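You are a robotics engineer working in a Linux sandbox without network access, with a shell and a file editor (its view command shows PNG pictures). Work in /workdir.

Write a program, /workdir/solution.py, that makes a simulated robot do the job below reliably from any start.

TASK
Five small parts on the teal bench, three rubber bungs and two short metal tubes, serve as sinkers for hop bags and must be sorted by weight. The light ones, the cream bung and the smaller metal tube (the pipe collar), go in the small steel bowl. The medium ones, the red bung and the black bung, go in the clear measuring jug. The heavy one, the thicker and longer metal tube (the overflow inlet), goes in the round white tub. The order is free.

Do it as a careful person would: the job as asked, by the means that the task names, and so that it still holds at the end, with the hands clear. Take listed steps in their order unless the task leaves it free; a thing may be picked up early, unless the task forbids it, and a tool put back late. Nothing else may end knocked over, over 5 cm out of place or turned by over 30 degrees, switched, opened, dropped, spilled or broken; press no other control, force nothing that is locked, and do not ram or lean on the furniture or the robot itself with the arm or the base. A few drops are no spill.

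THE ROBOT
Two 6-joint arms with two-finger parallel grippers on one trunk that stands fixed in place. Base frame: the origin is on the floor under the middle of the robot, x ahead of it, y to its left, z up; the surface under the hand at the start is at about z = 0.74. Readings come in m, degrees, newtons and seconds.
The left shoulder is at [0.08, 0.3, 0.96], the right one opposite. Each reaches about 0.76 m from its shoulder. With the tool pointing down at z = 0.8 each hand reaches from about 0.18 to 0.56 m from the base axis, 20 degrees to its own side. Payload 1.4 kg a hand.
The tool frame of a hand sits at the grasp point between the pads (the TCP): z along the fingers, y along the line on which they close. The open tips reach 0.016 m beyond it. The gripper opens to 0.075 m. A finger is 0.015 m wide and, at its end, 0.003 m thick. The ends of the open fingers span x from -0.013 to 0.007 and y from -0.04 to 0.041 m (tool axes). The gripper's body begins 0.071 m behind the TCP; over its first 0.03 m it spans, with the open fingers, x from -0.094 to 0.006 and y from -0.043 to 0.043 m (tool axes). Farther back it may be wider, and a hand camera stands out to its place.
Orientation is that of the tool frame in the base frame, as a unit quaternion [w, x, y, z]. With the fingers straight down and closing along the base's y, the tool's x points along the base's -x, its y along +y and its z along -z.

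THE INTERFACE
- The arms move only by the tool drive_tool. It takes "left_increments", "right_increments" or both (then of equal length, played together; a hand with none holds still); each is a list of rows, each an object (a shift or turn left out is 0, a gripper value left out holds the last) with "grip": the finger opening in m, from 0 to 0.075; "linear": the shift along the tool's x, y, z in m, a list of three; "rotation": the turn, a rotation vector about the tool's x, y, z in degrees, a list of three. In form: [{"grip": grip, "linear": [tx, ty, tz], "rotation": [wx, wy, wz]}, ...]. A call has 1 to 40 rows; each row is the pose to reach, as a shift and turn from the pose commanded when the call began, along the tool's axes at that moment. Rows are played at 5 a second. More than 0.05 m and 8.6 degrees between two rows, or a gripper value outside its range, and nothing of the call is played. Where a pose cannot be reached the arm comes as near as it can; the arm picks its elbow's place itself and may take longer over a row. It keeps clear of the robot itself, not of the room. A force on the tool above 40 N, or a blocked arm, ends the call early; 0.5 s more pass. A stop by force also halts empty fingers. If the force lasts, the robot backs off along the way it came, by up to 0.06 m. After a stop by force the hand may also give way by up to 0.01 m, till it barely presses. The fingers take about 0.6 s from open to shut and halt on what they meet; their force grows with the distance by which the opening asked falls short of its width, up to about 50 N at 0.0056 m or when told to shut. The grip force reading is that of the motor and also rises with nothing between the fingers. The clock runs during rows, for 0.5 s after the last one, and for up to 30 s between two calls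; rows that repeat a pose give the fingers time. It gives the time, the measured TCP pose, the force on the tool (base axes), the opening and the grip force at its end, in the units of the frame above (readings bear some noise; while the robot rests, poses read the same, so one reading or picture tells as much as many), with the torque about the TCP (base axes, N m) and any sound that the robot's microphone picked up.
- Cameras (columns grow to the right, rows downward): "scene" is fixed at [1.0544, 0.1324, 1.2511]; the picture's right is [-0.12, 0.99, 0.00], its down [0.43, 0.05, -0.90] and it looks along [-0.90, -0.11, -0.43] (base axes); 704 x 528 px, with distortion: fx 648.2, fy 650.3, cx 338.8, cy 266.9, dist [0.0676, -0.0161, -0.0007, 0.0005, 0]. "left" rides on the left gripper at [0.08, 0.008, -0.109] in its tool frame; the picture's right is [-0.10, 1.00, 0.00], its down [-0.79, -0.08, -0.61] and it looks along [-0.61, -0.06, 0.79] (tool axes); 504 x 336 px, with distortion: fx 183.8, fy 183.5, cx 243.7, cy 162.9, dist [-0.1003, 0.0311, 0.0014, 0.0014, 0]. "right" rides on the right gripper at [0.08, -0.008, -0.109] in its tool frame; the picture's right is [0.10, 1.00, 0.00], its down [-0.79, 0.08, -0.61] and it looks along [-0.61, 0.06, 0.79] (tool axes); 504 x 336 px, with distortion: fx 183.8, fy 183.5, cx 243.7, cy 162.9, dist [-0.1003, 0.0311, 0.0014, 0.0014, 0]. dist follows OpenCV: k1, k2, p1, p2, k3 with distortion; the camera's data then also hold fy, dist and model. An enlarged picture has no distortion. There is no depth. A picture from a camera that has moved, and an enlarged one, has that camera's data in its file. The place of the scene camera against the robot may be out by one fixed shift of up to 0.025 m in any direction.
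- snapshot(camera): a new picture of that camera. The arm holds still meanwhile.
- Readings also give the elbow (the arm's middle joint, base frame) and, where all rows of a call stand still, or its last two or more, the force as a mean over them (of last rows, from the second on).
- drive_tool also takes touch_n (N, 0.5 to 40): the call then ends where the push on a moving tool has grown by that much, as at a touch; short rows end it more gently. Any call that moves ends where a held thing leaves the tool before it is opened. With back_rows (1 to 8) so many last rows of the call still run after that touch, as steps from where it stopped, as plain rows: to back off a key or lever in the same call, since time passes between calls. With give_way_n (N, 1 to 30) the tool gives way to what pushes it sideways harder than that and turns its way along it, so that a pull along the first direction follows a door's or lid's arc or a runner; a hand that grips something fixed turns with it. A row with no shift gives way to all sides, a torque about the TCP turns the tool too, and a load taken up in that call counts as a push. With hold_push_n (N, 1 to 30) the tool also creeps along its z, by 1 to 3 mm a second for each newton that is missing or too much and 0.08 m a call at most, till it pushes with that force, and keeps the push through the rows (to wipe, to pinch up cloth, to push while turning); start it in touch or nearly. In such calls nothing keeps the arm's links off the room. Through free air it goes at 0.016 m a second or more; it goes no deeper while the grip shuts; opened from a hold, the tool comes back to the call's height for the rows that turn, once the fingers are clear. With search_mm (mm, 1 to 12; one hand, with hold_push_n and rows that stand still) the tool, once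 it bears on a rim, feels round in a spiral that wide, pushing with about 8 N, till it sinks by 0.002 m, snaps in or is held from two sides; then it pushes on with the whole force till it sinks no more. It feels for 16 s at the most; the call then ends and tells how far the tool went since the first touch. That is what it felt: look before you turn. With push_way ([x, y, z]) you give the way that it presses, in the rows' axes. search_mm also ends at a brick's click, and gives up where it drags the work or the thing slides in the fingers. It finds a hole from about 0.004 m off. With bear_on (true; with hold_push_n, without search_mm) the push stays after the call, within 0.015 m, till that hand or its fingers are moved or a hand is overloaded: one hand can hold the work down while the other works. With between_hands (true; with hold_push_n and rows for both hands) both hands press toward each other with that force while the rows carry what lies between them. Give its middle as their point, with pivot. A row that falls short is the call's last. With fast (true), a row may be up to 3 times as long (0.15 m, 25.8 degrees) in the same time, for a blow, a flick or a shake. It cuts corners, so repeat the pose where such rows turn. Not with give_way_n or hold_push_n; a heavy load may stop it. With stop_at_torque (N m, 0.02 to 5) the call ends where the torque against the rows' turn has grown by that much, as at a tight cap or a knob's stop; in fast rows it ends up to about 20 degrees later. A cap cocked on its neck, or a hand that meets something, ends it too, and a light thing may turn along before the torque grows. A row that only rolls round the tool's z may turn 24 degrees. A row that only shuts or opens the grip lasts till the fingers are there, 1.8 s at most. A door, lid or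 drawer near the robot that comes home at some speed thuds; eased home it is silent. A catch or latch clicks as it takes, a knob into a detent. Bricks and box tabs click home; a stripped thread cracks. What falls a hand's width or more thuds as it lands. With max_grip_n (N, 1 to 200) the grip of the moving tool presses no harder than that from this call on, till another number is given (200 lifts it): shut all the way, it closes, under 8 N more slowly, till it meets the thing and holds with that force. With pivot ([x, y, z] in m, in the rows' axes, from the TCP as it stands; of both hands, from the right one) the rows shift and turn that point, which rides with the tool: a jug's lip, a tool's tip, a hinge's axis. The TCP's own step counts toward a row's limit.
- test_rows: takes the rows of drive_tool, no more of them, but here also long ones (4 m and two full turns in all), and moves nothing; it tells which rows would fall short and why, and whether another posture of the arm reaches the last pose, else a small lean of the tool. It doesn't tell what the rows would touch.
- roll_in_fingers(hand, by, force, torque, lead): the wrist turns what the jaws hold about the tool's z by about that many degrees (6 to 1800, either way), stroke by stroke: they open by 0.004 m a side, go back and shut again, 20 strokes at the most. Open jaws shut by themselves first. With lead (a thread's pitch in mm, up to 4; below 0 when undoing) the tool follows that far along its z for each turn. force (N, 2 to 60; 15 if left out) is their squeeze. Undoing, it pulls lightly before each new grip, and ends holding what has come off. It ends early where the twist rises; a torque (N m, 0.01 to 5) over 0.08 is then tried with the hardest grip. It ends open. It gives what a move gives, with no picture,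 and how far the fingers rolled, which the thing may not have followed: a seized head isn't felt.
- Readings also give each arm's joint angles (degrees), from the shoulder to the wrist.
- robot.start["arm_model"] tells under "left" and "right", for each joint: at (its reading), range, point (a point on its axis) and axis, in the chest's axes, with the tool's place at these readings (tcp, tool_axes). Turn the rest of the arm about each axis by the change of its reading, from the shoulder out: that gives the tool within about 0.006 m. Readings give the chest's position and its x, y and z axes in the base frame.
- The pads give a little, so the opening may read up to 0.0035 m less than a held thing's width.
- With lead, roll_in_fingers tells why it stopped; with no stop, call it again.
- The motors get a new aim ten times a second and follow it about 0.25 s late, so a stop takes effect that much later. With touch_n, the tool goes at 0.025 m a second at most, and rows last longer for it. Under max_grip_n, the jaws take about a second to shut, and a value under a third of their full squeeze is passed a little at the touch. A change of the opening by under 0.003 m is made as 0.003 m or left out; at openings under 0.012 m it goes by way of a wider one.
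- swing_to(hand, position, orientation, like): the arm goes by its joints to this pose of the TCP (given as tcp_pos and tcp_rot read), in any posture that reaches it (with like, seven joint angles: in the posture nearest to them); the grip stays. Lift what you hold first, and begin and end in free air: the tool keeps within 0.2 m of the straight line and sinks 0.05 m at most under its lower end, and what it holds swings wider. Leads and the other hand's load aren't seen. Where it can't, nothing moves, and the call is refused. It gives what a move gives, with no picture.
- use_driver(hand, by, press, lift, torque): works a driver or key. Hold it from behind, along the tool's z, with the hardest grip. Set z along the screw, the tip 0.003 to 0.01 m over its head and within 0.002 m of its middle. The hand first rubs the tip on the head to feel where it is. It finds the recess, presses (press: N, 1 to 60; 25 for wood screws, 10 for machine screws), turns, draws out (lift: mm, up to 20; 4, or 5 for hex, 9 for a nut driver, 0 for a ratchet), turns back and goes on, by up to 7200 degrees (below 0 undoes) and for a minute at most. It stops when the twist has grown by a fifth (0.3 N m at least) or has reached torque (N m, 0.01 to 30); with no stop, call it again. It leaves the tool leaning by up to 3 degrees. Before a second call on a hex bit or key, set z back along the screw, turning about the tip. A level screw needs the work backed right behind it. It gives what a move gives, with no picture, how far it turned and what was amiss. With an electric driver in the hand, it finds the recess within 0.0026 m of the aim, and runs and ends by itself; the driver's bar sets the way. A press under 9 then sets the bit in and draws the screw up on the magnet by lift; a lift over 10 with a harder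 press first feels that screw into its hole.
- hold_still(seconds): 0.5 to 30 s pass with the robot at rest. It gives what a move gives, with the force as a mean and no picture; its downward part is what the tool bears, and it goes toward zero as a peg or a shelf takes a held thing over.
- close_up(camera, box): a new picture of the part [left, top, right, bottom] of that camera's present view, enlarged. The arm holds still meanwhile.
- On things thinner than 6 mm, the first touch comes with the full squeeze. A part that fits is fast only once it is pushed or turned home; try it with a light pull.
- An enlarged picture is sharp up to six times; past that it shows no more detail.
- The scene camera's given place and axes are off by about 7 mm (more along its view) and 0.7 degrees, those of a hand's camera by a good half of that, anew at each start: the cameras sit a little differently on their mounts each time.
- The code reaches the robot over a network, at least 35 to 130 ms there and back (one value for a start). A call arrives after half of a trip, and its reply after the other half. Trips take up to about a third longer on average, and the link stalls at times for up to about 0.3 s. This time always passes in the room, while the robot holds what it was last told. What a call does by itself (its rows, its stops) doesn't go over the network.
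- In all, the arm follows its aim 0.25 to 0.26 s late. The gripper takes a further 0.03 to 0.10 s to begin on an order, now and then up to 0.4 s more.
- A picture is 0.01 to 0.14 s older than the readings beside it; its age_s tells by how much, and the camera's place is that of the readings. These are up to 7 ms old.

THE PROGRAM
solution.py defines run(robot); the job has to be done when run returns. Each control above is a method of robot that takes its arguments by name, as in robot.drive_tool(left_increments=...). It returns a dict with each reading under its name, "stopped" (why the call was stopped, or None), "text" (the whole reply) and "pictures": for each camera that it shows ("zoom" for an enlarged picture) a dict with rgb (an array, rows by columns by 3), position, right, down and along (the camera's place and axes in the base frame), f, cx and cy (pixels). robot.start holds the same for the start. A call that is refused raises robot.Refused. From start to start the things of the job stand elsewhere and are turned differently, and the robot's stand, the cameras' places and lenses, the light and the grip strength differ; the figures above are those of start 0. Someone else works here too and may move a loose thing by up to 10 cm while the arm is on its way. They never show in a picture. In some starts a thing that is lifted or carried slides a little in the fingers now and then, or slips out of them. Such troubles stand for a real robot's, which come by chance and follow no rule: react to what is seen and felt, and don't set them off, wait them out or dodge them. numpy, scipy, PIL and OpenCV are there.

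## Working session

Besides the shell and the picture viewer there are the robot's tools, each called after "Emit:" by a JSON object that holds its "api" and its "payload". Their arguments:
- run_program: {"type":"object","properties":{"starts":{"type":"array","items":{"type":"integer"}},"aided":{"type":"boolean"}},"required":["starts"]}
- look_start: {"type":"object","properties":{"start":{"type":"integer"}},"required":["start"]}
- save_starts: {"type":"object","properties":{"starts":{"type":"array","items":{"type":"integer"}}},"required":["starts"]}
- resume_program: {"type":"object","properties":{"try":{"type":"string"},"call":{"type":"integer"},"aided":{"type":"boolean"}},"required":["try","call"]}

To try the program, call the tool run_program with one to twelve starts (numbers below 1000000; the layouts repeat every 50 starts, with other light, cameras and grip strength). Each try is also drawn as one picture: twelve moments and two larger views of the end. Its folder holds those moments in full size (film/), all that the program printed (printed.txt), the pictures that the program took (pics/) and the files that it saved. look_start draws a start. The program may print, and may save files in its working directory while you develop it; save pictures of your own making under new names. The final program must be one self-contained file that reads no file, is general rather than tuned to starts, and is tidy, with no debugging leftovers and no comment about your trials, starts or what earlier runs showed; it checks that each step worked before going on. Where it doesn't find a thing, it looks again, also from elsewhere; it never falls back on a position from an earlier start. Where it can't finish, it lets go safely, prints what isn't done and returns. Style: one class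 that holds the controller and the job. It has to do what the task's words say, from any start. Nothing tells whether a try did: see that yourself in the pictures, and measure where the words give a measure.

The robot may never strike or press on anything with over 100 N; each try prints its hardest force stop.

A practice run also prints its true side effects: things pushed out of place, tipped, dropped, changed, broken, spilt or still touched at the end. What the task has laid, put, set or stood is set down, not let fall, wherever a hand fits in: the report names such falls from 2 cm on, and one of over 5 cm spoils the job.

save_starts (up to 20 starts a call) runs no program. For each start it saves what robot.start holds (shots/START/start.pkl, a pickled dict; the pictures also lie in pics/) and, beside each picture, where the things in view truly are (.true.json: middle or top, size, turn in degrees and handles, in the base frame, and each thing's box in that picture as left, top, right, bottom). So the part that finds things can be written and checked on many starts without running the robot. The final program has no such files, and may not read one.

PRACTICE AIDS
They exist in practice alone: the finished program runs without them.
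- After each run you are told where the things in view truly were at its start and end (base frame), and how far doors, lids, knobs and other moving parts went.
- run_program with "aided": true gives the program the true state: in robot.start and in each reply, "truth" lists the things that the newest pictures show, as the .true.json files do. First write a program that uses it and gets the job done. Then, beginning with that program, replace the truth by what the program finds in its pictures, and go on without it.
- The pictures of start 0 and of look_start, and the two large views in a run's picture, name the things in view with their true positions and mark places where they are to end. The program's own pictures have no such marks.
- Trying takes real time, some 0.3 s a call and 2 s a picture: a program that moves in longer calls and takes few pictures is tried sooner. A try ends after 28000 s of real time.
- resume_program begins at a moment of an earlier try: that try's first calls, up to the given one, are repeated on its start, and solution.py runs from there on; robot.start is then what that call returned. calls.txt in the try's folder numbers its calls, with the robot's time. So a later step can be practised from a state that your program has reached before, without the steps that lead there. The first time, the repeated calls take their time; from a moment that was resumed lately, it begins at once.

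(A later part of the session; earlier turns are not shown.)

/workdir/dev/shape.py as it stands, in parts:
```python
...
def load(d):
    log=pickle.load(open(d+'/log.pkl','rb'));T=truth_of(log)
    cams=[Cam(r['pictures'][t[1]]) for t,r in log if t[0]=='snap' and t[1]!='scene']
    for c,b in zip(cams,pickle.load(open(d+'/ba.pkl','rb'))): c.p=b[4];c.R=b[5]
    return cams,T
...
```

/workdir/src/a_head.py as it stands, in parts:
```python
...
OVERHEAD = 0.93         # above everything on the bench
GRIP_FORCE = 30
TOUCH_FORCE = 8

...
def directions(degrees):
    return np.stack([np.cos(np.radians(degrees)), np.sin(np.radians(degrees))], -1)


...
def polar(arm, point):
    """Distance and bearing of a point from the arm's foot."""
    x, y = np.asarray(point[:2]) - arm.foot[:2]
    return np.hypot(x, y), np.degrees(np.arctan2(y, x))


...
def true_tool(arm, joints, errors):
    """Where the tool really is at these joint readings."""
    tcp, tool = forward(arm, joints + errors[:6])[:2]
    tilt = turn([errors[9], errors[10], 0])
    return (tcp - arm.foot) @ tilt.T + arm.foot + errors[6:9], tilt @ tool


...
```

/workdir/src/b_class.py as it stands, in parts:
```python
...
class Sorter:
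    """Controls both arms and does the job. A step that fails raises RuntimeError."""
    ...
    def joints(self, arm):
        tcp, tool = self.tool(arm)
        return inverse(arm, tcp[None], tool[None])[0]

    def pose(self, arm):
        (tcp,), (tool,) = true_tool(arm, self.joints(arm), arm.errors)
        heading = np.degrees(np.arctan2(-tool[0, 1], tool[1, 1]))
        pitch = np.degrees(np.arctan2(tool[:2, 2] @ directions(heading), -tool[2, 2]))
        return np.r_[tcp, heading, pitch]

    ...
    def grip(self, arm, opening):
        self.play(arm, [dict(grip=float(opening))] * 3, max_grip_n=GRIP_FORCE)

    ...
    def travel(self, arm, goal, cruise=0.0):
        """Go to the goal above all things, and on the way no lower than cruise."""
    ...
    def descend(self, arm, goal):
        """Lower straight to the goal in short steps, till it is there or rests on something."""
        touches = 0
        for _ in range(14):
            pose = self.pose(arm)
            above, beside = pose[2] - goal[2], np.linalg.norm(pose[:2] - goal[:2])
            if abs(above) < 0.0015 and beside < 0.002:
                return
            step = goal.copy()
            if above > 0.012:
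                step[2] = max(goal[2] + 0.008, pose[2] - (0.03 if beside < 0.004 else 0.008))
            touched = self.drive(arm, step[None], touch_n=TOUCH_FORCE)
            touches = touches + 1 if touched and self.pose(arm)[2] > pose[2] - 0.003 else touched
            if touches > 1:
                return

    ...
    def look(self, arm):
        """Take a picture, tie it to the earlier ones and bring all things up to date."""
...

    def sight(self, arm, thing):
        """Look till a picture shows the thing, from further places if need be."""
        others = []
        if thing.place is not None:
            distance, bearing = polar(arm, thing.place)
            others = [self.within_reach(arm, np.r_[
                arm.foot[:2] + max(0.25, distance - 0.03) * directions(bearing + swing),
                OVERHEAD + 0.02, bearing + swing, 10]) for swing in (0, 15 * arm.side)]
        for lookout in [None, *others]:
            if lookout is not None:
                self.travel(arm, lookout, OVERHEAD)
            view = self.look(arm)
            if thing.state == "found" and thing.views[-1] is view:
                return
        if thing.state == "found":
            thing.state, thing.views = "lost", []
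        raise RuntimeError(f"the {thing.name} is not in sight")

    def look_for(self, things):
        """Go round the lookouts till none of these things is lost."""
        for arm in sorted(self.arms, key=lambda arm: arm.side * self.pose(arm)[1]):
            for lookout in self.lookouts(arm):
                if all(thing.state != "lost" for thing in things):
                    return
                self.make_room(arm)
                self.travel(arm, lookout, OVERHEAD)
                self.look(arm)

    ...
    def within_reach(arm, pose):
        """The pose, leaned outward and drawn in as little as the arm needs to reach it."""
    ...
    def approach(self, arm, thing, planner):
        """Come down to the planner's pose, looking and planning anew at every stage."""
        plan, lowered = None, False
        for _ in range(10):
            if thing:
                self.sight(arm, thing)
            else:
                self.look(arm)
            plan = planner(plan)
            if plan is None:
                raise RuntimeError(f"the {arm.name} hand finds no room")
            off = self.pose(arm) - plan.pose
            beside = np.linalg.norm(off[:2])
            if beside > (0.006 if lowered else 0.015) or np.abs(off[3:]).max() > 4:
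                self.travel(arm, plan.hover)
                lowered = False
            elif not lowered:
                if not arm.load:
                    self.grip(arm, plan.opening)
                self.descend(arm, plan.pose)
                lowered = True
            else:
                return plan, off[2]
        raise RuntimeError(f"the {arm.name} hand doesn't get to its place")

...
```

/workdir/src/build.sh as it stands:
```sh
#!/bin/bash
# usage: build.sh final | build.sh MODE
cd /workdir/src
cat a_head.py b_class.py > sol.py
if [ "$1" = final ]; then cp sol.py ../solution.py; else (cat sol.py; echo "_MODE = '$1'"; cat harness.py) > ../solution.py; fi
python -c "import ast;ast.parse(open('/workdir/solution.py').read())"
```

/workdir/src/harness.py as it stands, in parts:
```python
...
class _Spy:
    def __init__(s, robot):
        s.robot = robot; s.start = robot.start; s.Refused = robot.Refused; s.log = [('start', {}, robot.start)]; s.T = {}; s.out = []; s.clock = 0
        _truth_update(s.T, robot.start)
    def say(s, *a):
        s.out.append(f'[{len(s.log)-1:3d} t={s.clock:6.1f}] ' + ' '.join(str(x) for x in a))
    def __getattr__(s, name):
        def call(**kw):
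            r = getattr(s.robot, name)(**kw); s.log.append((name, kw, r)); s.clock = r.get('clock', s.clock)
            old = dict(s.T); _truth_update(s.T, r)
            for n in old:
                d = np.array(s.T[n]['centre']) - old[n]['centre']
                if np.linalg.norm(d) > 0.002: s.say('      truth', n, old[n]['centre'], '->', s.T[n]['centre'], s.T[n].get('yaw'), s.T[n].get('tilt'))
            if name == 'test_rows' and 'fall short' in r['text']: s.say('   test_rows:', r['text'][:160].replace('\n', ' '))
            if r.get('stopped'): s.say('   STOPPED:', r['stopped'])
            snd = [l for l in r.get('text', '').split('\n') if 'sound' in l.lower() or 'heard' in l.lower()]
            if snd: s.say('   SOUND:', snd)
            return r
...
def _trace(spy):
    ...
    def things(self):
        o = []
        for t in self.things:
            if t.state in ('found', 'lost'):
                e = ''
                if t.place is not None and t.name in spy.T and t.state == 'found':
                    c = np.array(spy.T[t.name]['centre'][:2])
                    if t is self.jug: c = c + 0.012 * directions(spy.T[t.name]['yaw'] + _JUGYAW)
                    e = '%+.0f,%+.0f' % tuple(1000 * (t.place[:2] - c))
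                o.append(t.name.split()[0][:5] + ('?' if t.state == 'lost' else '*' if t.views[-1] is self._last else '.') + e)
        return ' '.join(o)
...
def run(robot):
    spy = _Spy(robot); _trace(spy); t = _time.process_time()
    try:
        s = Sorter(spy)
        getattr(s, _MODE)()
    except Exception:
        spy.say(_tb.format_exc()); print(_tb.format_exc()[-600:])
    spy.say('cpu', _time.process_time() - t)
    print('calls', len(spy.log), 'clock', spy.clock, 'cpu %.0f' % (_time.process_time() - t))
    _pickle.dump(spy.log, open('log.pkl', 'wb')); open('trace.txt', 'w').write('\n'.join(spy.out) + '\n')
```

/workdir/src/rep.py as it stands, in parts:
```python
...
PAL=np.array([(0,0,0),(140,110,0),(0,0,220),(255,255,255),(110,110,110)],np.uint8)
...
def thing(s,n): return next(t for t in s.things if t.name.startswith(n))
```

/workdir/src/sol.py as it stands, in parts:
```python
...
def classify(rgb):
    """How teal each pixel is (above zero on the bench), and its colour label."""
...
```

```bash
cd /workdir/runs/010_start0; cut -c1-220 trace.txt | head -190
```

```text
[ 40 t=  38.9] search white tub views 14 score 0.71 [ 0.48  -0.134  0.   ] upright (0.1s)
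[ 40 t=  38.9] search steel bowl views 14 score 0.96 [0.444 0.331 0.   ] upright (0.1s)
[ 40 t=  38.9] search measuring jug views 14 score 0.67 [0.527 0.058 0.   ] upright (0.1s)
[ 40 t=  38.9] search black bung views 14 score 0.92 [0.272 0.107 0.   ] upright (0.2s)
[ 40 t=  38.9] search red bung views 14 score 0.63 [ 0.197 -0.09   0.   ] upright (2.6s)
[ 40 t=  38.9] search cream bung views 14 score 0.97 [0.327 0.199 0.   ] upright (0.3s)
[ 40 t=  38.9] search overflow inlet views 14 score 0.90 [ 0.301 -0.143  0.672] lying (2.7s)
[ 40 t=  38.9] search pipe collar views 14 score 0.93 [ 0.309  0.27  -0.808] lying (2.1s)
[ 40 t=  38.9] calibrate left tips 2 dq [-0.5  0.8 -0.6  4.  -0.8  1.7] mount [ 2.7  0.7 -3.9] right tips 2 dq [-0.   0.1  0.1 -0.8 -0.2 -0.6] mount [-7.1 -1.2  9.6]
   white.+2,-3 steel.-1,-0 measu.+2,-3 black.-0,-1 red.-0,-4 cream.-0,-0 overf.+1,-3 pipe.-1,+0
   white tub[ 0.48  -0.134  0.   ] steel bowl[0.444 0.331 0.   ] measuring jug[0.527 0.058 0.   ] black bung[0.272 0.107 0.   ] red bung[ 0.197 -0.09   0.   ] cream bung[0.327 0.199 0.   ] overflow inlet[ 0.301 -0.143  0
[ 40 t=  38.9] choose_arm === cream bung [0.327 0.199 0.   ] upright left pitch 15 (0.3s)
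[ 41 t=  53.0] grip 0.075 -> 0.0751 0.0N (0.0s)
[ 44 t=  56.0] look l [  0.323   0.197   0.928 -15.434  19.892] stray 0.8mm 0.18 tied | white*+2,-2 steel*-0,-0 measu*+2,-2 black*-0,-1 red*-2,-2 cream*-0,+0 overf*+1,-2 pipe*-1,+1 (0.7s)
[ 45 t=  56.0] plan_grasp [  0.326   0.2     0.762 -15.     20.   ] hover 0.822 open 0.061 cost 0.2 (0.2s)
[ 46 t=  58.8] grip 0.061 -> 0.0607 0.1N (0.0s)
[ 54 t=  72.4] descend off [-1.233 -0.171 -0.07  -0.013 -0.063] (0.1s)
[ 55 t=  72.4] search overflow inlet views 1 score -0.06 [  0.537  -0.495 118.159] lying (0.2s)
[ 55 t=  72.4] look l [  0.323   0.2     0.763 -15.034  19.952] stray 0.8mm 0.20 tied | white*+3,-2 steel*+0,+0 measu.+2,-2 black*-0,-2 red.-2,-2 cream*+0,-0 overf.+1,-2 pipe*-1,+0 (0.6s)
[ 56 t=  72.4] plan_grasp [  0.326   0.199   0.762 -15.     20.   ] hover 0.822 open 0.061 cost 0.3 (0.2s)
[ 57 t=  75.5] grip 0.000 -> 0.0318 25.7N (0.0s)
[ 58 t=  77.5]       truth cream bung [0.327, 0.2, 0.754] -> [0.32, 0.202, 0.788] 121.0 1
[ 59 t=  77.5] look l [  0.316   0.202   0.797 -15.197  18.88 ] stray 0.7mm 0.15 tied | white*+2,-2 steel*+0,+0 measu.+2,-2 black*-0,-2 red.-2,-2 overf*+1,-2 pipe*-1,+0 (0.5s)
[ 60 t=  77.5] plan_release [ 0.441  0.317  0.773  0.    20.   ] hover 0.846 open 0.044 cost 76.7 (1.2s)
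[ 62 t=  82.5]       truth cream bung [0.32, 0.202, 0.788] -> [0.45, 0.313, 0.84] 136.0 0
[ 63 t=  82.5] look l [ 0.445  0.314  0.849  0.007 20.75 ] stray 0.6mm 0.13 tied | white.+2,-2 steel*-0,+0 measu*+2,-2 black.-0,-2 red.-2,-2 overf.+1,-2 pipe.-1,+0 (0.5s)
[ 64 t=  82.5] plan_release [ 0.44   0.317  0.773  0.    20.   ] hover 0.846 open 0.044 cost 76.7 (1.3s)
[ 65 t=  85.8]       truth cream bung [0.45, 0.313, 0.84] -> [0.448, 0.316, 0.836] 136.0 0
[ 66 t=  87.8]       truth cream bung [0.448, 0.316, 0.836] -> [0.442, 0.317, 0.806] 136.0 1
[ 67 t=  89.9]       truth cream bung [0.442, 0.317, 0.806] -> [0.445, 0.317, 0.777] 136.0 0
[ 68 t=  90.9]       truth cream bung [0.445, 0.317, 0.777] -> [0.445, 0.316, 0.772] 136.0 0
[ 69 t=  92.0]       truth cream bung [0.445, 0.316, 0.772] -> [0.446, 0.316, 0.766] 136.0 0
[ 69 t=  92.0] descend off [ 1.029 -0.226  1.336  0.018 -0.049] (0.0s)
[ 70 t=  92.0] look l [ 0.441  0.317  0.775  0.017 19.953] stray 0.3mm 0.07 tied | white.+2,-2 steel*-0,+0 measu*+2,-2 black.-0,-2 red.-2,-2 overf.+1,-2 pipe.-1,+0 (0.4s)
[ 71 t=  92.0] plan_release [ 0.44   0.317  0.773  0.    20.   ] hover 0.846 open 0.044 cost 76.7 (1.3s)
[ 72 t=  95.3] grip 0.000 -> 0.0314 29.5N (0.0s)
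[ 73 t=  96.9]       truth cream bung [0.446, 0.316, 0.766] -> [0.445, 0.316, 0.761] 136.0 0
[ 73 t=  96.9] grip 0.044 -> 0.0437 0.1N (0.0s)
[ 75 t=  98.3] look l [ 0.437  0.315  0.83   0.197 18.869] stray 0.6mm 0.26 tied | white.+2,-2 steel*-0,+0 measu*+2,-2 black.-0,-2 red.-2,-2 overf.+1,-2 pipe.-1,+0 (0.5s)
[ 75 t=  98.3] choose_arm === pipe collar [ 0.309  0.27  -0.139] lying left pitch 15 (0.0s)
[ 77 t= 101.7] grip 0.075 -> 0.0744 0.1N (0.0s)
[ 80 t= 104.0] look l [ 0.31   0.274  0.937 -0.161 10.863] stray 0.7mm 0.14 tied | white*+2,-4 steel*-0,+0 measu*+2,-2 black*-0,-2 red.-2,-2 overf*+1,-3 pipe*-1,+0 (0.7s)
[ 81 t= 104.0] plan_grasp [ 0.304  0.27   0.76  -0.212 10.   ] hover 0.811 open 0.043 cost 0.2 (0.0s)
[ 82 t= 107.0] grip 0.043 -> 0.0444 0.1N (0.0s)
[ 90 t= 121.0] descend off [-0.534 -0.172 -0.187  0.07   0.047] (0.1s)
[ 91 t= 121.0] look l [ 0.304  0.27   0.759 -0.145 10.055] stray 0.4mm 0.09 tied | white.+2,-4 steel.-0,+0 measu.+2,-2 black*-0,-2 red.-2,-2 overf.+1,-3 pipe*-1,-0 (0.4s)
[ 92 t= 121.0] plan_grasp [ 0.304  0.27   0.76  -0.207 10.   ] hover 0.811 open 0.043 cost 0.3 (0.0s)
[ 93 t= 124.2] grip 0.000 -> 0.017 28.6N (0.0s)
[ 94 t= 125.7]       truth pipe collar [0.31, 0.27, 0.749] -> [0.305, 0.271, 0.783] -91.0 91
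[ 95 t= 125.7] look l [ 0.298  0.271  0.795 -0.007  8.908] stray 0.4mm 0.09 tied | white*+2,-4 steel*-0,+0 measu.+2,-2 black*-0,-2 red.-2,-2 overf.+1,-3 (0.5s)
[ 96 t= 125.7] plan_release [ 0.438  0.359  0.783  0.    10.   ] hover 0.842 open 0.026 cost 77.7 (1.2s)
[ 98 t= 130.4]       truth pipe collar [0.305, 0.271, 0.783] -> [0.448, 0.358, 0.839] -90.0 89
[ 99 t= 130.4] look l [ 0.44   0.36   0.849 -0.029 10.994] stray 0.5mm 0.14 tied | white.+2,-4 steel*-1,+0 measu*+1,-3 black.-0,-2 red.-2,-2 overf.+1,-3 (0.5s)
[100 t= 130.4] plan_release [ 0.438  0.359  0.783  0.    10.   ] hover 0.842 open 0.026 cost 77.7 (1.2s)
[101 t= 134.5]       truth pipe collar [0.448, 0.358, 0.839] -> [0.448, 0.357, 0.813] -90.0 89
[102 t= 136.5]       truth pipe collar [0.448, 0.357, 0.813] -> [0.446, 0.356, 0.782] -91.0 90
[103 t= 137.8]       truth pipe collar [0.446, 0.356, 0.782] -> [0.445, 0.357, 0.773] -91.0 90
[103 t= 137.8] descend off [-0.556 -0.578  0.296  0.062 -0.161] (0.0s)
[104 t= 137.8] look l [0.437 0.359 0.783 0.053 9.835] stray 0.4mm 0.14 tied | white.+2,-4 steel*-1,+0 measu*+1,-2 black.-0,-2 red.-2,-2 overf.+1,-3 (0.5s)
[105 t= 137.8] plan_release [ 0.438  0.359  0.783  0.    10.   ] hover 0.842 open 0.026 cost 77.7 (1.2s)
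[106 t= 140.9] grip 0.000 -> 0.017 28.3N (0.0s)
[107 t= 142.2]       truth pipe collar [0.444, 0.357, 0.772] -> [0.444, 0.343, 0.756] 91.0 90
[107 t= 142.2] grip 0.026 -> 0.027 0.0N (0.0s)
[109 t= 143.5] look l [0.431 0.359 0.831 0.057 8.428] stray 0.5mm 0.17 tied | white.+2,-4 steel*-1,+0 measu*+2,-3 black.-0,-2 red.-2,-2 overf.+1,-3 (0.5s)
[109 t= 143.5] choose_arm === overflow inlet [ 0.301 -0.143 -0.009] lying right pitch 15 (0.0s)
[113 t= 149.2] grip 0.075 -> 0.0751 0.0N (0.0s)
[116 t= 152.2] look r [ 0.294 -0.141  0.933  0.06   9.698] stray 0.6mm 0.16 tied | white*+2,-5 steel*-1,+0 measu.+2,-3 black*+0,-2 red.-2,-2 overf*+1,-3 (0.6s)
[117 t= 152.2] plan_grasp [ 0.297 -0.143  0.76  -0.351 10.   ] hover 0.820 open 0.052 cost 0.5 (0.0s)
[118 t= 155.2] grip 0.052 -> 0.0522 0.0N (0.0s)
[125 t= 168.1] descend off [ 0.097  0.01  -0.064 -0.204  0.032] (0.0s)
[126 t= 168.1] search overflow inlet views 1 score 0.44 [ 0.302 -0.142 -0.636] lying (0.1s)
[126 t= 168.1] look r [ 0.296 -0.144  0.76  -0.543 10.028] stray 0.8mm 0.14 tied | white.+2,-5 steel.-1,+0 measu.+2,-3 black.+0,-2 red*-1,-2 overf*+1,-3 (0.6s)
[127 t= 168.1] plan_grasp [ 0.297 -0.142  0.76  -0.534 10.   ] hover 0.820 open 0.052 cost 0.6 (0.0s)
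[128 t= 171.0]       truth overflow inlet [0.3, -0.14, 0.753] -> [0.299, -0.143, 0.753] -92.0 90
[128 t= 171.0] grip 0.000 -> 0.0263 29.8N (0.0s)
[129 t= 172.6]       truth overflow inlet [0.299, -0.143, 0.753] -> [0.294, -0.146, 0.789] -92.0 91
[130 t= 172.6] look r [ 0.29  -0.147  0.795 -0.596  9.094] stray 0.2mm 0.15 tied | white.+2,-5 steel.-1,+0 measu*+2,-3 black.+0,-2 red*-0,-1 (0.5s)
[131 t= 174.5]       truth overflow inlet [0.294, -0.146, 0.789] -> [0.294, -0.145, 0.794] -92.0 91
[133 t= 178.0]       truth overflow inlet [0.294, -0.145, 0.794] -> [0.46, -0.142, 0.95] -68.0 89
[134 t= 178.0] look r [ 0.455 -0.145  0.958 21.252 11.296] stray 0.8mm 0.14 tied | white*+2,-4 steel*-1,+1 measu*+2,-3 black.+0,-2 red.-0,-1 (0.5s)
[135 t= 178.0] plan_release [ 0.462 -0.14   0.766 15.    10.   ] hover 0.881 open 0.035 cost 76.3 (0.4s)
[137 t= 180.9]       truth overflow inlet [0.46, -0.142, 0.95] -> [0.464, -0.137, 0.877] -75.0 90
[138 t= 180.9] look r [ 0.46  -0.14   0.885 15.719 10.141] stray 0.7mm 0.12 tied | white*+1,-4 steel*-1,+1 measu*+2,-2 black.+0,-2 red.-0,-1 (0.4s)
[139 t= 180.9] plan_release [ 0.461 -0.14   0.766 15.    10.   ] hover 0.881 open 0.035 cost 76.3 (0.4s)
[140 t= 184.0]       truth overflow inlet [0.464, -0.137, 0.877] -> [0.465, -0.138, 0.848] -76.0 90
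[141 t= 186.1]       truth overflow inlet [0.465, -0.138, 0.848] -> [0.465, -0.138, 0.819] -76.0 90
[142 t= 188.1]       truth overflow inlet [0.465, -0.138, 0.819] -> [0.464, -0.139, 0.788] -76.0 90
[143 t= 189.8]       truth overflow inlet [0.464, -0.139, 0.788] -> [0.464, -0.139, 0.767] -76.0 90
[144 t= 191.0]       truth overflow inlet [0.464, -0.139, 0.767] -> [0.467, -0.138, 0.76] -75.0 90
[145 t= 192.0]       truth overflow inlet [0.467, -0.138, 0.76] -> [0.466, -0.139, 0.758] -75.0 90
[145 t= 192.0] descend off [ 0.897  0.425 -0.628  0.168  0.252] (0.0s)
[146 t= 192.0] look r [ 0.462 -0.14   0.765 15.145 10.233] stray 1.2mm 0.15 tied | white*+1,-3 steel.-1,+1 measu.+2,-2 black.+0,-2 red.-0,-1 (0.2s)
[147 t= 192.0] plan_release [ 0.461 -0.139  0.766 15.    10.   ] hover 0.881 open 0.035 cost 76.4 (0.3s)
[148 t= 194.0] grip 0.000 -> 0.0263 30.0N (0.0s)
[149 t= 195.4] grip 0.035 -> 0.0355 0.1N (0.0s)
[151 t= 197.2] look r [ 0.458 -0.142  0.864 15.114  8.584] stray 1.0mm 0.12 tied | white*+1,-3 steel*-1,+1 measu*+2,-2 black.+0,-2 red.-0,-1 (0.4s)
[151 t= 197.2] choose_arm === black bung [0.272 0.106 0.   ] upright left pitch 15 (0.3s)
[155 t= 204.2] grip 0.075 -> 0.0747 0.1N (0.0s)
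[158 t= 207.8] look l [  0.271   0.11    0.928 -44.687   9.759] stray 0.3mm 0.08 tied | white*+1,-3 steel*-1,+1 measu*+2,-2 black*-0,-2 red*+0,-2 (0.5s)
[159 t= 207.8] plan_grasp [  0.271   0.108   0.763 -45.     10.   ] hover 0.822 open 0.072 cost 0.2 (0.1s)
[160 t= 209.9] grip 0.072 -> 0.0747 0.0N (0.0s)
[169 t= 224.7] descend off [ 0.589 -1.013  0.715  0.026  0.069] (0.0s)
[170 t= 224.7] look l [  0.271   0.107   0.763 -44.972  10.066] stray 0.3mm 0.14 tied | white.+1,-3 steel.-1,+1 measu.+2,-2 black*+0,-2 red*+0,-3 (0.3s)
[171 t= 224.7] plan_grasp [  0.271   0.108   0.763 -45.     10.   ] hover 0.822 open 0.072 cost 0.2 (0.1s)
[172 t= 227.6] grip 0.000 -> 0.0425 29.1N (0.0s)
[173 t= 229.0]       truth black bung [0.272, 0.108, 0.754] -> [0.267, 0.111, 0.787] 48.0 1
[174 t= 229.0] look l [  0.267   0.111   0.797 -45.115   8.708] stray 0.6mm 0.07 tied | white.+1,-3 steel.-1,+1 measu.+2,-2 red*+0,-4 (0.3s)
[176 t= 233.7]       truth black bung [0.267, 0.111, 0.787] -> [0.5, 0.068, 0.948] 64.0 7
[177 t= 233.7] look l [  0.5     0.07    0.959 -27.956  17.125] stray 0.7mm 0.25 tied | white*+1,-3 steel.-1,+1 measu*+2,-3 red.+0,-4 (0.3s)
[178 t= 233.7] plan_release [  0.53    0.057   0.863 -30.     30.   ] hover 0.950 open 0.055 cost 85.7 (0.5s)
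[180 t= 236.3]       truth black bung [0.5, 0.068, 0.948] -> [0.532, 0.055, 0.93] 63.0 18
[181 t= 236.3] look l [  0.53    0.058   0.94  -29.305  28.403] stray 0.6mm 0.27 tied | white*+1,-3 steel.-1,+1 measu*+2,-3 red.+0,-4 (0.3s)
[182 t= 236.3] plan_release [  0.53    0.057   0.863 -30.     30.   ] hover 0.950 open 0.055 cost 85.7 (0.5s)
[183 t= 238.5]       truth black bung [0.532, 0.055, 0.93] -> [0.531, 0.056, 0.927] 63.0 18
[183 t= 238.5]    STOPPED: stopped in row 1 (left hand): the force on the tool changed by as much as was asked; the commanded pose now lies on the row's line, as far along as the tool got
[184 t= 239.4]       truth black bung [0.531, 0.056, 0.927] -> [0.53, 0.057, 0.923] 63.0 18
[184 t= 239.4]    STOPPED: stopped in row 1 (left hand): the force on the tool changed by as much as was asked; the commanded pose now lies on the row's line, as far along as the tool got
[185 t= 240.6]       truth black bung [0.53, 0.057, 0.923] -> [0.53, 0.056, 0.919] 63.0 18
[185 t= 240.6]    STOPPED: stopped in row 1 (left hand): the force on the tool changed by as much as was asked; the commanded pose now lies on the row's line, as far along as the tool got
[186 t= 241.7]       truth black bung [0.53, 0.056, 0.919] -> [0.532, 0.055, 0.913] 63.0 18
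[186 t= 241.7]    STOPPED: stopped in row 1 (left hand): the force on the tool changed by as much as was asked; the commanded pose now lies on the row's line, as far along as the tool got
[187 t= 242.9]       truth black bung [0.532, 0.055, 0.913] -> [0.533, 0.055, 0.91] 63.0 18
[187 t= 242.9]    STOPPED: stopped in row 1 (left hand): the force on the tool changed by as much as was asked; the commanded pose now lies on the row's line, as far along as the tool got
[188 t= 244.0]       truth black bung [0.533, 0.055, 0.91] -> [0.533, 0.055, 0.903] 63.0 18
[188 t= 244.0]    STOPPED: stopped in row 1 (left hand): the force on the tool changed by as much as was asked; the commanded pose now lies on the row's line, as far along as the tool got
[189 t= 245.2]       truth black bung [0.533, 0.055, 0.903] -> [0.532, 0.055, 0.897] 63.0 18
[189 t= 245.2]    STOPPED: stopped in row 1 (left hand): the force on the tool changed by as much as was asked; the commanded pose now lies on the row's line, as far along as the tool got
[190 t= 246.2]       truth black bung [0.532, 0.055, 0.897] -> [0.533, 0.054, 0.892] 63.0 19
[190 t= 246.2]    STOPPED: stopped in row 1 (left hand): the force on the tool changed by as much as was asked; the commanded pose now lies on the row's line, as far along as the tool got
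[191 t= 247.9]       truth black bung [0.533, 0.054, 0.892] -> [0.532, 0.055, 0.868] 62.0 19
[191 t= 247.9]    STOPPED: stopped in row 2 (left hand): the force on the tool changed by as much as was asked; the commanded pose now lies on the row's line, as far along as the tool got
[192 t= 249.1]       truth black bung [0.532, 0.055, 0.868] -> [0.532, 0.054, 0.86] 62.0 20
[193 t= 250.2]       truth black bung [0.532, 0.054, 0.86] -> [0.532, 0.055, 0.855] 62.0 20
[194 t= 251.4]    STOPPED: stopped in row 2 (left hand): the force on the tool changed by as much as was asked; the commanded pose now lies on the row's line, as far along as the tool got
[195 t= 252.7]    STOPPED: stopped in row 2 (left hand): the force on the tool changed by as much as was asked; the commanded pose now lies on the row's line, as far along as the tool got
[195 t= 252.7] descend off [-0.98   0.56   1.983 -0.025  0.126] (0.1s)
[196 t= 252.7] look l [  0.529   0.057   0.864 -30.024  30.122] stray 0.6mm 0.12 tied | white*+1,-3 steel.-1,+1 measu*+1,-2 red.+0,-4 (0.3s)
[197 t= 252.7] plan_release [  0.53    0.057   0.863 -30.     30.   ] hover 0.950 open 0.055 cost 85.8 (0.5s)
[198 t= 255.0] grip 0.000 -> 0.0425 29.0N (0.0s)
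[199 t= 256.5]       truth black bung [0.531, 0.055, 0.855] -> [0.542, 0.049, 0.766] 52.0 82
[199 t= 256.5] grip 0.055 -> 0.0555 0.1N (0.0s)
[201 t= 258.0] look l [  0.528   0.058   0.927 -29.921  29.108] stray 0.6mm 0.21 tied | white*+1,-4 steel.-1,+1 measu*+0,-1 red.+0,-4 (0.3s)
[201 t= 258.0] choose_arm === red bung [ 0.197 -0.09   0.   ] upright left pitch 15 (0.3s)
[203 t= 261.2] grip 0.075 -> 0.0744 0.2N (0.0s)
[206 t= 264.6] look l [  0.197  -0.087   0.931 -15.536   0.824] stray 1.1mm 0.19 tied | white*+1,-4 steel*-1,+1 measu*+1,-2 red*+0,-3 (0.6s)
[207 t= 264.6]    test_rows: left hand would fall short: row 1, 3, 4, 5, 6, 7, 8, 9, 10, 11, 12, 13, 14, 15, 16 (row 1: the arm would meet the robot's body; short by 0.003 m and 0.0 degrees
[208 t= 264.6] plan_grasp [ 0.194 -0.089  0.763  0.     0.   ] hover 0.821 open 0.068 cost 1.3 (0.2s)
[211 t= 268.0] look l [ 0.194 -0.095  0.833  0.134  0.297] stray 0.3mm 0.23 tied | white.+1,-4 steel*-1,+1 measu.+1,-2 red.+0,-3 (0.4s)
[214 t= 272.1] look l [  0.188  -0.059   0.938 -69.999   9.26 ] stray 0.4mm 0.15 tied | white*+2,-4 steel.-1,+1 measu*+1,-2 red*+0,-3 (0.5s)
[215 t= 272.1]    test_rows: left hand would fall short: row 1, 2, 3, 4, 5, 6, 7, 8, 9, 10, 11, 12, 13, 14, 15, 16 (row 1: the arm would meet the robot's body; short by 0.043 m and 25.0 deg
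[216 t= 272.1]    test_rows: left hand would fall short: row 1, 2, 3, 4, 5, 6, 7, 8, 9, 10, 11, 12, 13, 14, 15, 16 (row 1: the arm would meet the robot's body; short by 0.041 m and 24.0 deg
[217 t= 272.1]    test_rows: left hand would fall short: row 1, 2, 3, 4, 5, 6, 7, 8, 9, 10, 11, 12, 13, 14, 15, 16 (row 1: the arm would meet the robot's body; short by 0.044 m and 20.0 deg
[218 t= 272.1]    test_rows: left hand would fall short: row 1, 2, 3, 4, 5, 6, 7, 8, 9, 10, 11, 12, 13, 14, 15, 16 (row 1: the arm would meet the robot's body; short by 0.043 m and 19.0 deg
[219 t= 272.1]    test_rows: left hand would fall short: row 6, 7, 8, 9, 10, 11, 12, 13, 14, 15, 16 (row 6: the arm would meet the robot's body; short by 0.019 m and 0.0 degrees; no clear p
[220 t= 272.1]    test_rows: left hand would fall short: row 1, 2, 3, 4, 5, 6, 7, 8, 9, 10, 11, 12, 13, 14, 15, 16 (row 1: the arm would meet the robot's body; short by 0.043 m and 21.0 deg
[221 t= 272.1] plan_grasp [ 0.193 -0.09   0.763 15.    -8.   ] hover 0.822 open 0.067 cost 3.2 (0.2s)
[224 t= 277.9] look l [ 0.193 -0.094  0.832 14.281 -7.838] stray 0.4mm 0.27 tied | white*+2,-4 steel*-0,+1 measu.+1,-2 red*+0,-3 (0.5s)
[225 t= 277.9] plan_grasp [ 0.194 -0.09   0.763 15.    -8.   ] hover 0.822 open 0.067 cost 1.7 (0.1s)
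[226 t= 280.7] grip 0.067 -> 0.0655 0.1N (0.0s)
[230 t= 286.9] descend off [-0.173  0.249  0.824  0.134  0.113] (0.0s)
[231 t= 286.9] look l [ 0.193 -0.09   0.764 15.129 -7.875] stray 0.5mm 0.22 tied | white.+2,-4 steel.-0,+1 measu.+1,-2 red.+0,-3 (0.3s)
[235 t= 292.9] look l [  0.191  -0.064   0.951 -70.11   10.54 ] stray 0.5mm 0.15 tied | white*+2,-4 steel.-0,+1 measu*+2,-3 red*+0,-3 (0.5s)
[236 t= 292.9] plan_grasp [ 0.194 -0.09   0.763 15.    -8.   ] hover 0.822 open 0.067 cost 1.7 (0.1s)
[239 t= 297.8] look l [ 0.191 -0.092  0.832 13.887 -7.58 ] stray 0.4mm 0.26 tied | white*+3,-4 steel*-0,+1 measu.+2,-3 red*+0,-3 (0.5s)
[240 t= 297.8] plan_grasp [ 0.194 -0.09   0.763 15.    -8.   ] hover 0.822 open 0.067 cost 1.7 (0.1s)
[241 t= 299.9] grip 0.067 -> 0.0655 0.0N (0.0s)
[244 t= 305.3] descend off [-0.462  1.315 -0.898  0.227 -0.125] (0.0s)
[245 t= 305.3] look l [ 0.193 -0.089  0.763 15.22  -8.125] stray 0.4mm 0.20 tied | white.+3,-4 steel.-0,+1 measu.+2,-3 red.+0,-3 (0.3s)
[249 t= 311.3] look l [  0.188  -0.064   0.951 -70.258  10.214] stray 0.3mm 0.14 tied | white*+3,-4 steel.-0,+1 measu*+2,-3 red*+0,-3 (0.5s)
[250 t= 311.3] plan_grasp [ 0.194 -0.09   0.763 15.    -8.   ] hover 0.822 open 0.067 cost 1.7 (0.1s)
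[253 t= 316.2] look l [ 0.193 -0.094  0.832 13.863 -7.725] stray 0.5mm 0.25 tied | white*+3,-4 steel*-0,+1 measu.+2,-3 red*+1,-3 (0.5s)
[254 t= 316.2] plan_grasp [ 0.194 -0.09   0.763 15.    -8.   ] hover 0.822 open 0.067 cost 1.7 (0.2s)
[255 t= 318.4] grip 0.067 -> 0.0655 0.1N (0.0s)
[259 t= 324.6] descend off [-0.572  1.296 -0.13   0.178 -0.212] (0.0s)
[260 t= 324.6] look l [ 0.193 -0.089  0.763 15.178 -8.21 ] stray 0.5mm 0.20 tied | white.+3,-4 steel.-0,+1 measu.+2,-3 red.+1,-3 (0.3s)
[264 t= 330.6] look l [  0.193  -0.061   0.954 -70.264  10.751] stray 0.3mm 0.14 tied | white*+4,-3 steel.-0,+1 measu*+2,-3 red*+1,-3 (0.6s)
[265 t= 330.6] plan_grasp [ 0.194 -0.09   0.763 15.    -8.   ] hover 0.822 open 0.067 cost 1.7 (0.2s)
[268 t= 335.5] look l [ 0.191 -0.093  0.831 14.156 -7.748] stray 0.5mm 0.23 tied | white*+4,-3 steel*-0,+1 measu.+2,-3 red*+1,-3 (0.5s)
[269 t= 335.5] plan_grasp [ 0.194 -0.09   0.763 15.    -8.   ] hover 0.822 open 0.067 cost 1.7 (0.1s)
[270 t= 337.7] grip 0.067 -> 0.0655 0.1N (0.0s)
[274 t= 343.9] descend off [ 0.378  0.866 -0.006  0.264  0.021] (0.0s)
[275 t= 343.9] look l [ 0.194 -0.089  0.763 15.27  -7.976] stray 0.5mm 0.10 tied | white.+4,-3 steel.-0,+1 measu.+2,-3 red.+1,-3 (0.3s)
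[279 t= 349.9] look l [  0.19   -0.062   0.956 -70.149  10.468] stray 0.3mm 0.16 tied | white*+4,-3 steel.-0,+1 measu*+2,-3 red*+1,-3 (0.6s)
[280 t= 349.9] plan_grasp [ 0.194 -0.09   0.763 15.    -8.   ] hover 0.822 open 0.067 cost 1.7 (0.2s)
[282 t= 354.9] !! sort RuntimeError("the left hand doesn't get to its place")
[282 t= 354.9] recover ok (0.0s)
[282 t= 354.9] choose_arm === red bung [ 0.198 -0.089  0.   ] upright left pitch 15 (0.3s)
[283 t= 356.6] grip 0.075 -> 0.0744 0.0N (0.0s)
[286 t= 359.1] look l [  0.194  -0.085   0.921 -14.206  -1.275] stray 1.2mm 0.13 tied | white*+4,-3 steel*+0,+1 measu.+2,-3 red*+1,-3 (0.6s)
[287 t= 359.1]    test_rows: left hand would fall short: row 6, 7, 8, 9, 10, 11, 12, 13, 14, 15, 16 (row 6: the arm would meet the robot's body; short by 0.011 m and 0.0 degrees; no clear p
```

```bash
cd /workdir/src; export OMP_NUM_THREADS=1 OPENBLAS_NUM_THREADS=1; cat ../dev/montage.py; cat > show.py <<'E'
import pickle,sys,numpy as np,cv2
sys.path.insert(0,'/workdir/dev');sys.path.insert(0,'/workdir/src')
import sol
from rep import PAL
log=pickle.load(open(f'/workdir/runs/{sys.argv[1]}/log.pkl','rb'))
ims=[];lab='-l' in sys.argv
for a in sys.argv[2:]:
    if a=='-l': continue
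    n,kw,r=log[int(a)];p=r['pictures'][kw['camera']]['rgb']
    im=np.ascontiguousarray((255*(p[...,::-1]/255.)**0.75).astype(np.uint8));cv2.putText(im,a,(5,20),0,0.7,(0,255,0),2)
    ims.append(im)
    if lab: ims.append(PAL[sol.classify(p)[1]])
c=2 if lab or len(ims)<=4 else 3
while len(ims)%c: ims.append(ims[0]*0)
cv2.imwrite('/tmp/s.png',np.vstack([np.hstack(ims[i:i+c]) for i in range(0,len(ims),c)]))
E
python show.py 010_start0 224 231 196 -l
```

```text
import sys,cv2,numpy as np
def mont(files,out,cols,scale=1.0):
    ims=[cv2.imread(f) if isinstance(f,str) else f for f in files]
    ims=[cv2.resize(i,None,fx=scale,fy=scale,interpolation=cv2.INTER_AREA if scale<1 else cv2.INTER_CUBIC) for i in ims]
    h=max(i.shape[0] for i in ims);w=max(i.shape[1] for i in ims)
    rows=(len(ims)+cols-1)//cols
    M=np.zeros((rows*h,cols*w,3),np.uint8)
    for k,i in enumerate(ims):
        M[k//cols*h:k//cols*h+i.shape[0],k%cols*w:k%cols*w+i.shape[1]]=i
    cv2.imwrite(out,M)
```

View /tmp/s.png

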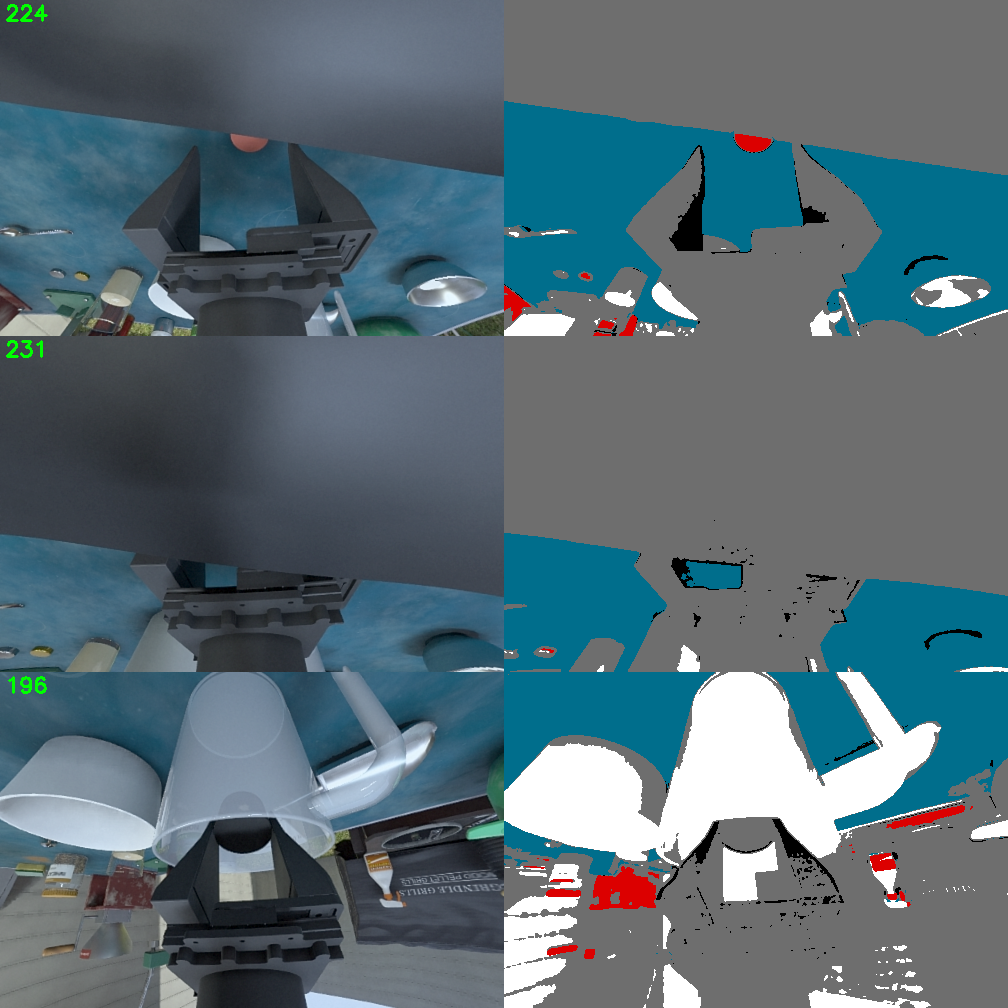

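```bash
cd /workdir/src; cat > forces.py <<'E'
import pickle,sys,numpy as np
log=pickle.load(open(f'/workdir/runs/{sys.argv[1]}/log.pkl','rb'));arm=sys.argv[2]
for i in range(int(sys.argv[3]),int(sys.argv[4])):
    n,kw,r=log[i]
    if arm+'_force' in r:
        rows=kw.get(arm+'_increments',[{}])
        print(i,n,len(rows),np.round(rows[-1].get('linear',[0]),4),kw.get('touch_n'),r[arm+'_tcp_pos'],r[arm+'_force'],r[arm+'_moment'],r[arm+'_gripper_width'],'STOP' if r.get('stopped') else '')
E
python forces.py 010_start0 left 176 202;python forces.py 010_start0 left 44 58; python - <<'E'
import pickle
log=pickle.load(open('/workdir/runs/010_start0/log.pkl','rb'))
print(log[183][2]['text']); print(log[199][2]['text']); print(log[199][2].keys()); print(log[215][2]['text'])
E
```

```text
176 drive_tool 17 [-0.2117  0.1507 -0.1106] None [0.4992, 0.0616, 0.965] [-8.9, 5.3, -4.6] [-0.02, -0.03, -0.03] 0.0425 
180 drive_tool 4 [-0.0283  0.0035  0.0162] None [0.5289, 0.0495, 0.9497] [-1.1, 0.8, -1.9] [0.02, -0.02, 0.01] 0.0425 
183 drive_tool 3 [ 0.0151 -0.0018  0.0255] 8 [0.5288, 0.0502, 0.9459] [-2.5, 0.7, -0.8] [0.02, 0.03, 0.02] 0.0425 STOP
184 drive_tool 3 [ 0.0146 -0.0023  0.0257] 8 [0.5272, 0.0506, 0.9422] [-3.2, 1.3, -1.9] [0.02, -0.01, 0.03] 0.0425 STOP
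185 drive_tool 3 [ 0.013  -0.0018  0.0266] 8 [0.5279, 0.0502, 0.9387] [3.2, -1.8, -0.3] [0.03, 0.08, 0.0] 0.0425 STOP
186 drive_tool 3 [ 0.0137 -0.0019  0.0262] 8 [0.5291, 0.0488, 0.9332] [1.8, -1.1, -1.6] [-0.06, -0.03, 0.0] 0.0425 STOP
187 drive_tool 3 [ 0.0154 -0.0014  0.0253] 8 [0.5299, 0.049, 0.9293] [7.2, -3.6, 1.6] [0.06, 0.07, 0.07] 0.0425 STOP
188 drive_tool 3 [ 0.016 -0.002  0.025] 8 [0.5297, 0.0483, 0.9229] [2.4, -2.5, 0.8] [0.03, -0.01, 0.04] 0.0425 STOP
189 drive_tool 3 [ 0.0162 -0.0013  0.0249] 8 [0.5296, 0.0494, 0.9168] [1.3, 0.1, 0.0] [0.06, -0.01, 0.04] 0.0425 STOP
190 drive_tool 3 [ 0.0156 -0.0022  0.0252] 8 [0.5302, 0.0483, 0.9121] [3.2, -3.0, 0.3] [0.01, 0.05, 0.04] 0.0425 STOP
191 drive_tool 3 [ 0.0167 -0.0016  0.0246] 8 [0.5288, 0.0485, 0.8874] [4.2, -1.8, -0.1] [0.03, 0.0, 0.01] 0.0425 STOP
192 drive_tool 2 [ 0.0035 -0.0006  0.0063] 8 [0.5294, 0.0478, 0.8798] [3.4, -2.7, 0.7] [0.07, 0.0, 0.02] 0.0425 
193 drive_tool 2 [ 0.0045 -0.0004  0.0061] 8 [0.5296, 0.0482, 0.8746] [0.6, -0.6, 1.0] [0.02, 0.09, 0.04] 0.0425 
194 drive_tool 2 [ 0.0016 -0.0007  0.0018] 8 [0.5275, 0.0473, 0.874] [-4.0, 1.3, -0.4] [-0.08, -0.06, 0.04] 0.0425 STOP
195 drive_tool 2 [0.0002 0.0012 0.0021] 8 [0.528, 0.0484, 0.8742] [1.2, -0.9, -0.2] [-0.01, -0.01, -0.03] 0.0425 STOP
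198 drive_tool 3 [0] None [0.5279, 0.0484, 0.874] [0.9, -0.9, 0.3] [0.02, -0.02, 0.06] 0.0425 
199 drive_tool 3 [0] None [0.5279, 0.0485, 0.874] [-0.6, 0.0, -0.4] [-0.03, 0.01, 0.0] 0.0555 
200 drive_tool 4 [-0.0406  0.0024 -0.0621] None [0.5276, 0.0497, 0.9367] [0.4, -1.4, -2.2] [-0.06, -0.04, 0.05] 0.0555 
46 drive_tool 3 [0] None [0.3227, 0.1911, 0.9338] [2.2, -0.6, 1.0] [-0.03, 0.0, -0.03] 0.0607 
47 drive_tool 2 [0.001  0.0033 0.0083] 8 [0.3262, 0.1924, 0.9308] [-0.2, -0.2, 2.0] [0.0, 0.02, 0.01] 0.0607 
48 drive_tool 2 [0.013  0.0008 0.0272] 8 [0.325, 0.1945, 0.9005] [0.3, 0.8, 2.3] [-0.03, 0.06, 0.03] 0.0607 
49 drive_tool 2 [ 0.0112 -0.0014  0.0278] 8 [0.327, 0.1934, 0.8694] [0.6, -0.1, 1.6] [0.02, 0.05, 0.03] 0.0607 
50 drive_tool 2 [ 0.0132 -0.0011  0.0268] 8 [0.3246, 0.1929, 0.8418] [2.4, -0.3, 1.3] [0.04, 0.06, -0.02] 0.0607 
51 drive_tool 2 [0.0114 0.     0.0276] 8 [0.3252, 0.194, 0.8112] [0.0, 0.2, 2.2] [0.02, 0.02, -0.01] 0.0607 
52 drive_tool 2 [ 0.0118 -0.0013  0.0274] 8 [0.3268, 0.1936, 0.7817] [0.0, -1.0, 2.0] [-0.01, 0.0, 0.03] 0.0607 
53 drive_tool 2 [ 0.0034 -0.0011  0.0038] 8 [0.3251, 0.1934, 0.7765] [0.1, -0.2, 1.6] [0.01, 0.02, 0.07] 0.0607 
54 drive_tool 2 [ 0.0031 -0.0005  0.007 ] 8 [0.3237, 0.1928, 0.7688] [0.9, 0.5, 2.0] [0.06, 0.07, 0.01] 0.0607 
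57 drive_tool 3 [0] None [0.3233, 0.1931, 0.7686] [0.1, -0.1, 3.5] [0.07, 0.04, 0.07] 0.0318 
clock: 238.5
left_tcp_pos: [0.5288, 0.0502, 0.9459]
left_tcp_rot: [0.266, 0.259, 0.926, -0.062]
left_force: [-2.5, 0.7, -0.8]
left_moment: [0.02, 0.03, 0.02]
left_gripper_width: 0.0425
left_gripper_force: 28.7
left_joint angles: [28.2, 40.1, 0.0, 61.0, 47.1, 89.8, -2.9]
left_elbow: [0.227, 0.21, 1.1619]
right_tcp_pos: [0.2593, -0.4176, 0.9622]
right_tcp_rot: [-0.012, 0.266, 0.964, 0.002]
right_force: [0.3, -0.1, -0.6]
right_moment: [-0.03, 0.01, 0.01]
right_gripper_width: 0.0355
right_gripper_force: 0.0
right_joint angles: [-30.6, 2.2, 0.0, 106.7, 72.5, 90.1, 0.3]
right_elbow: [0.0861, -0.315, 1.2239]
left joints allow a turn about the tool's z of: [110.0, -120.0]
chest position: [-0.0, -0.0001, 0.96]
chest axes: [[1.0, 0.0, 0.0], [0.0, 1.0, 0.0], [0.0, 0.0, 1.0]]
stopped in row 1 (left hand): the force on the tool changed by as much as was asked; the commanded pose now lies on the row's line, as far along as the tool got
clock: 256.5
left_tcp_pos: [0.5279, 0.0485, 0.874]
left_tcp_rot: [0.281, 0.263, 0.921, -0.067]
left_force: [-0.6, 0.0, -0.4]
left_mean force: [-1.49, 0.79, -0.12]
left_moment: [-0.03, 0.01, 0.0]
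left_gripper_width: 0.0555
left_gripper_force: 0.1
left_joint angles: [28.3, 40.3, 0.0, 77.9, 28.2, 89.4, -3.4]
left_elbow: [0.228, 0.209, 1.161]
right_tcp_pos: [0.2594, -0.4176, 0.9622]
right_tcp_rot: [-0.012, 0.266, 0.964, 0.002]
right_force: [-0.1, -0.7, -0.3]
right_mean force: [-0.05, 0.13, -0.05]
right_moment: [-0.01, -0.01, -0.04]
right_gripper_width: 0.0355
right_gripper_force: 0.1
right_joint angles: [-30.6, 2.2, 0.0, 106.7, 72.5, 90.0, 0.3]
right_elbow: [0.0861, -0.315, 1.2239]
left joints allow a turn about the tool's z of: [110.0, -120.0]
chest position: [-0.0, -0.0001, 0.96]
chest axes: [[1.0, 0.0, 0.0], [0.0, 1.0, 0.0], [0.0, 0.0, 1.0]]
dict_keys(['stopped', 'text', 'clock', 'left_tcp_pos', 'left_tcp_rot', 'left_force', 'left_mean force', 'left_moment', 'left_gripper_width', 'left_gripper_force', 'left_joint angles', 'left_elbow', 'right_tcp_pos', 'right_tcp_rot', 'right_force', 'right_mean force', 'right_moment', 'right_gripper_width', 'right_gripper_force', 'right_joint angles', 'right_elbow', "left joints allow a turn about the tool's z of", 'chest position', 'chest axes', 'truth', 'pictures'])
left hand would fall short: row 1, 2, 3, 4, 5, 6, 7, 8, 9, 10, 11, 12, 13, 14, 15, 16 (row 1: the arm would meet the robot's body; short by 0.043 m and 25.0 degrees; another posture of the arm reaches the last pose)
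```

```bash
cd /workdir/src; python - <<'E'
import re
s=open('b_class.py').read()
a=s.index("    def sight(self, arm, thing):"); b=s.index("    def look_for(self, things):")
s=s[:a]+'''    def sight(self, arm, thing):
        """Look for a lost thing from above its last place."""
        distance, bearing = polar(arm, thing.place)
        for short, swing in ((0.03, 0), (0.09, 15 * arm.side), (0.0, -15 * arm.side)):
            spot = arm.foot[:2] + max(0.25, distance - short) * directions(bearing + swing)
            lookout = np.r_[spot, OVERHEAD + 0.02, bearing + swing, 10]
            self.travel(arm, self.within_reach(arm, lookout), OVERHEAD)
            self.look(arm)
            if thing.state == "found":
                return
        raise RuntimeError(f"the {thing.name} is not in sight")

'''+s[b:]
s=s.replace('''        for _ in range(10):
            if thing:
                self.sight(arm, thing)
            else:
                self.look(arm)
''','''        for _ in range(8):
            self.look(arm)
            if thing and thing.state == "lost":
                self.sight(arm, thing)
''')
s=s.replace('''            self.grip(arm, plan.opening)
            raise RuntimeError(f"the fingers missed''','''            self.grip(arm, plan.opening)
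            part.state, part.views = "lost", []
            raise RuntimeError(f"the fingers missed''')
s=s.replace("for _ in range(14):\n            pose = self.pose(arm)","for _ in range(24):\n            pose = self.pose(arm)")
open('b_class.py','w').write(s)
s=open('a_head.py').read()
s=s.replace("TOUCH_FORCE = 8","TOUCH_FORCE = 12")
open('a_head.py','w').write(s)
h=open('harness.py').read()
h=h.replace('''                if np.linalg.norm(d) > 0.002: s.say(''','''                held = [a for a in s.sorter.arms if a.load and a.load.part.name == n] if getattr(s, 'sorter', None) else []
                if held and held[0].name + '_tcp_pos' in r:
                    w, x, y, z = r[held[0].name + '_tcp_rot']; R = Rotation.from_quat([x, y, z, w]).as_matrix()
                    s.sorter.reading = r
                    (tcp,), (R,) = true_tool(held[0], s.sorter.joints(held[0]), held[0].errors)
                    e = (np.array(s.T[n]['centre']) - tcp) @ R - held[0].load.points.mean(0)
                    prev = getattr(held[0].load, '_e', None)
                    if prev is None or np.linalg.norm(e - prev) > 0.003:
                        held[0].load._e = e; s.say('      in hand', n, (1000 * e).round(), 'w', r[held[0].name + '_gripper_width'], s.T[n]['centre'], s.T[n].get('tilt'))
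                elif np.linalg.norm(d) > 0.002: s.say(''')
h=h.replace("s = Sorter(spy)\n","s = spy.sorter = Sorter(spy)\n").replace("s.clock = 0\n","s.clock = 0; s.sorter = None\n")
h=h.replace("r['stopped'])","r['stopped'][:70])")
h=h.replace("c = c + 0.012 *","c = c + 0.0145 *")
open('harness.py','w').write(h)
E
./build.sh work
```

```text
(no output)
```

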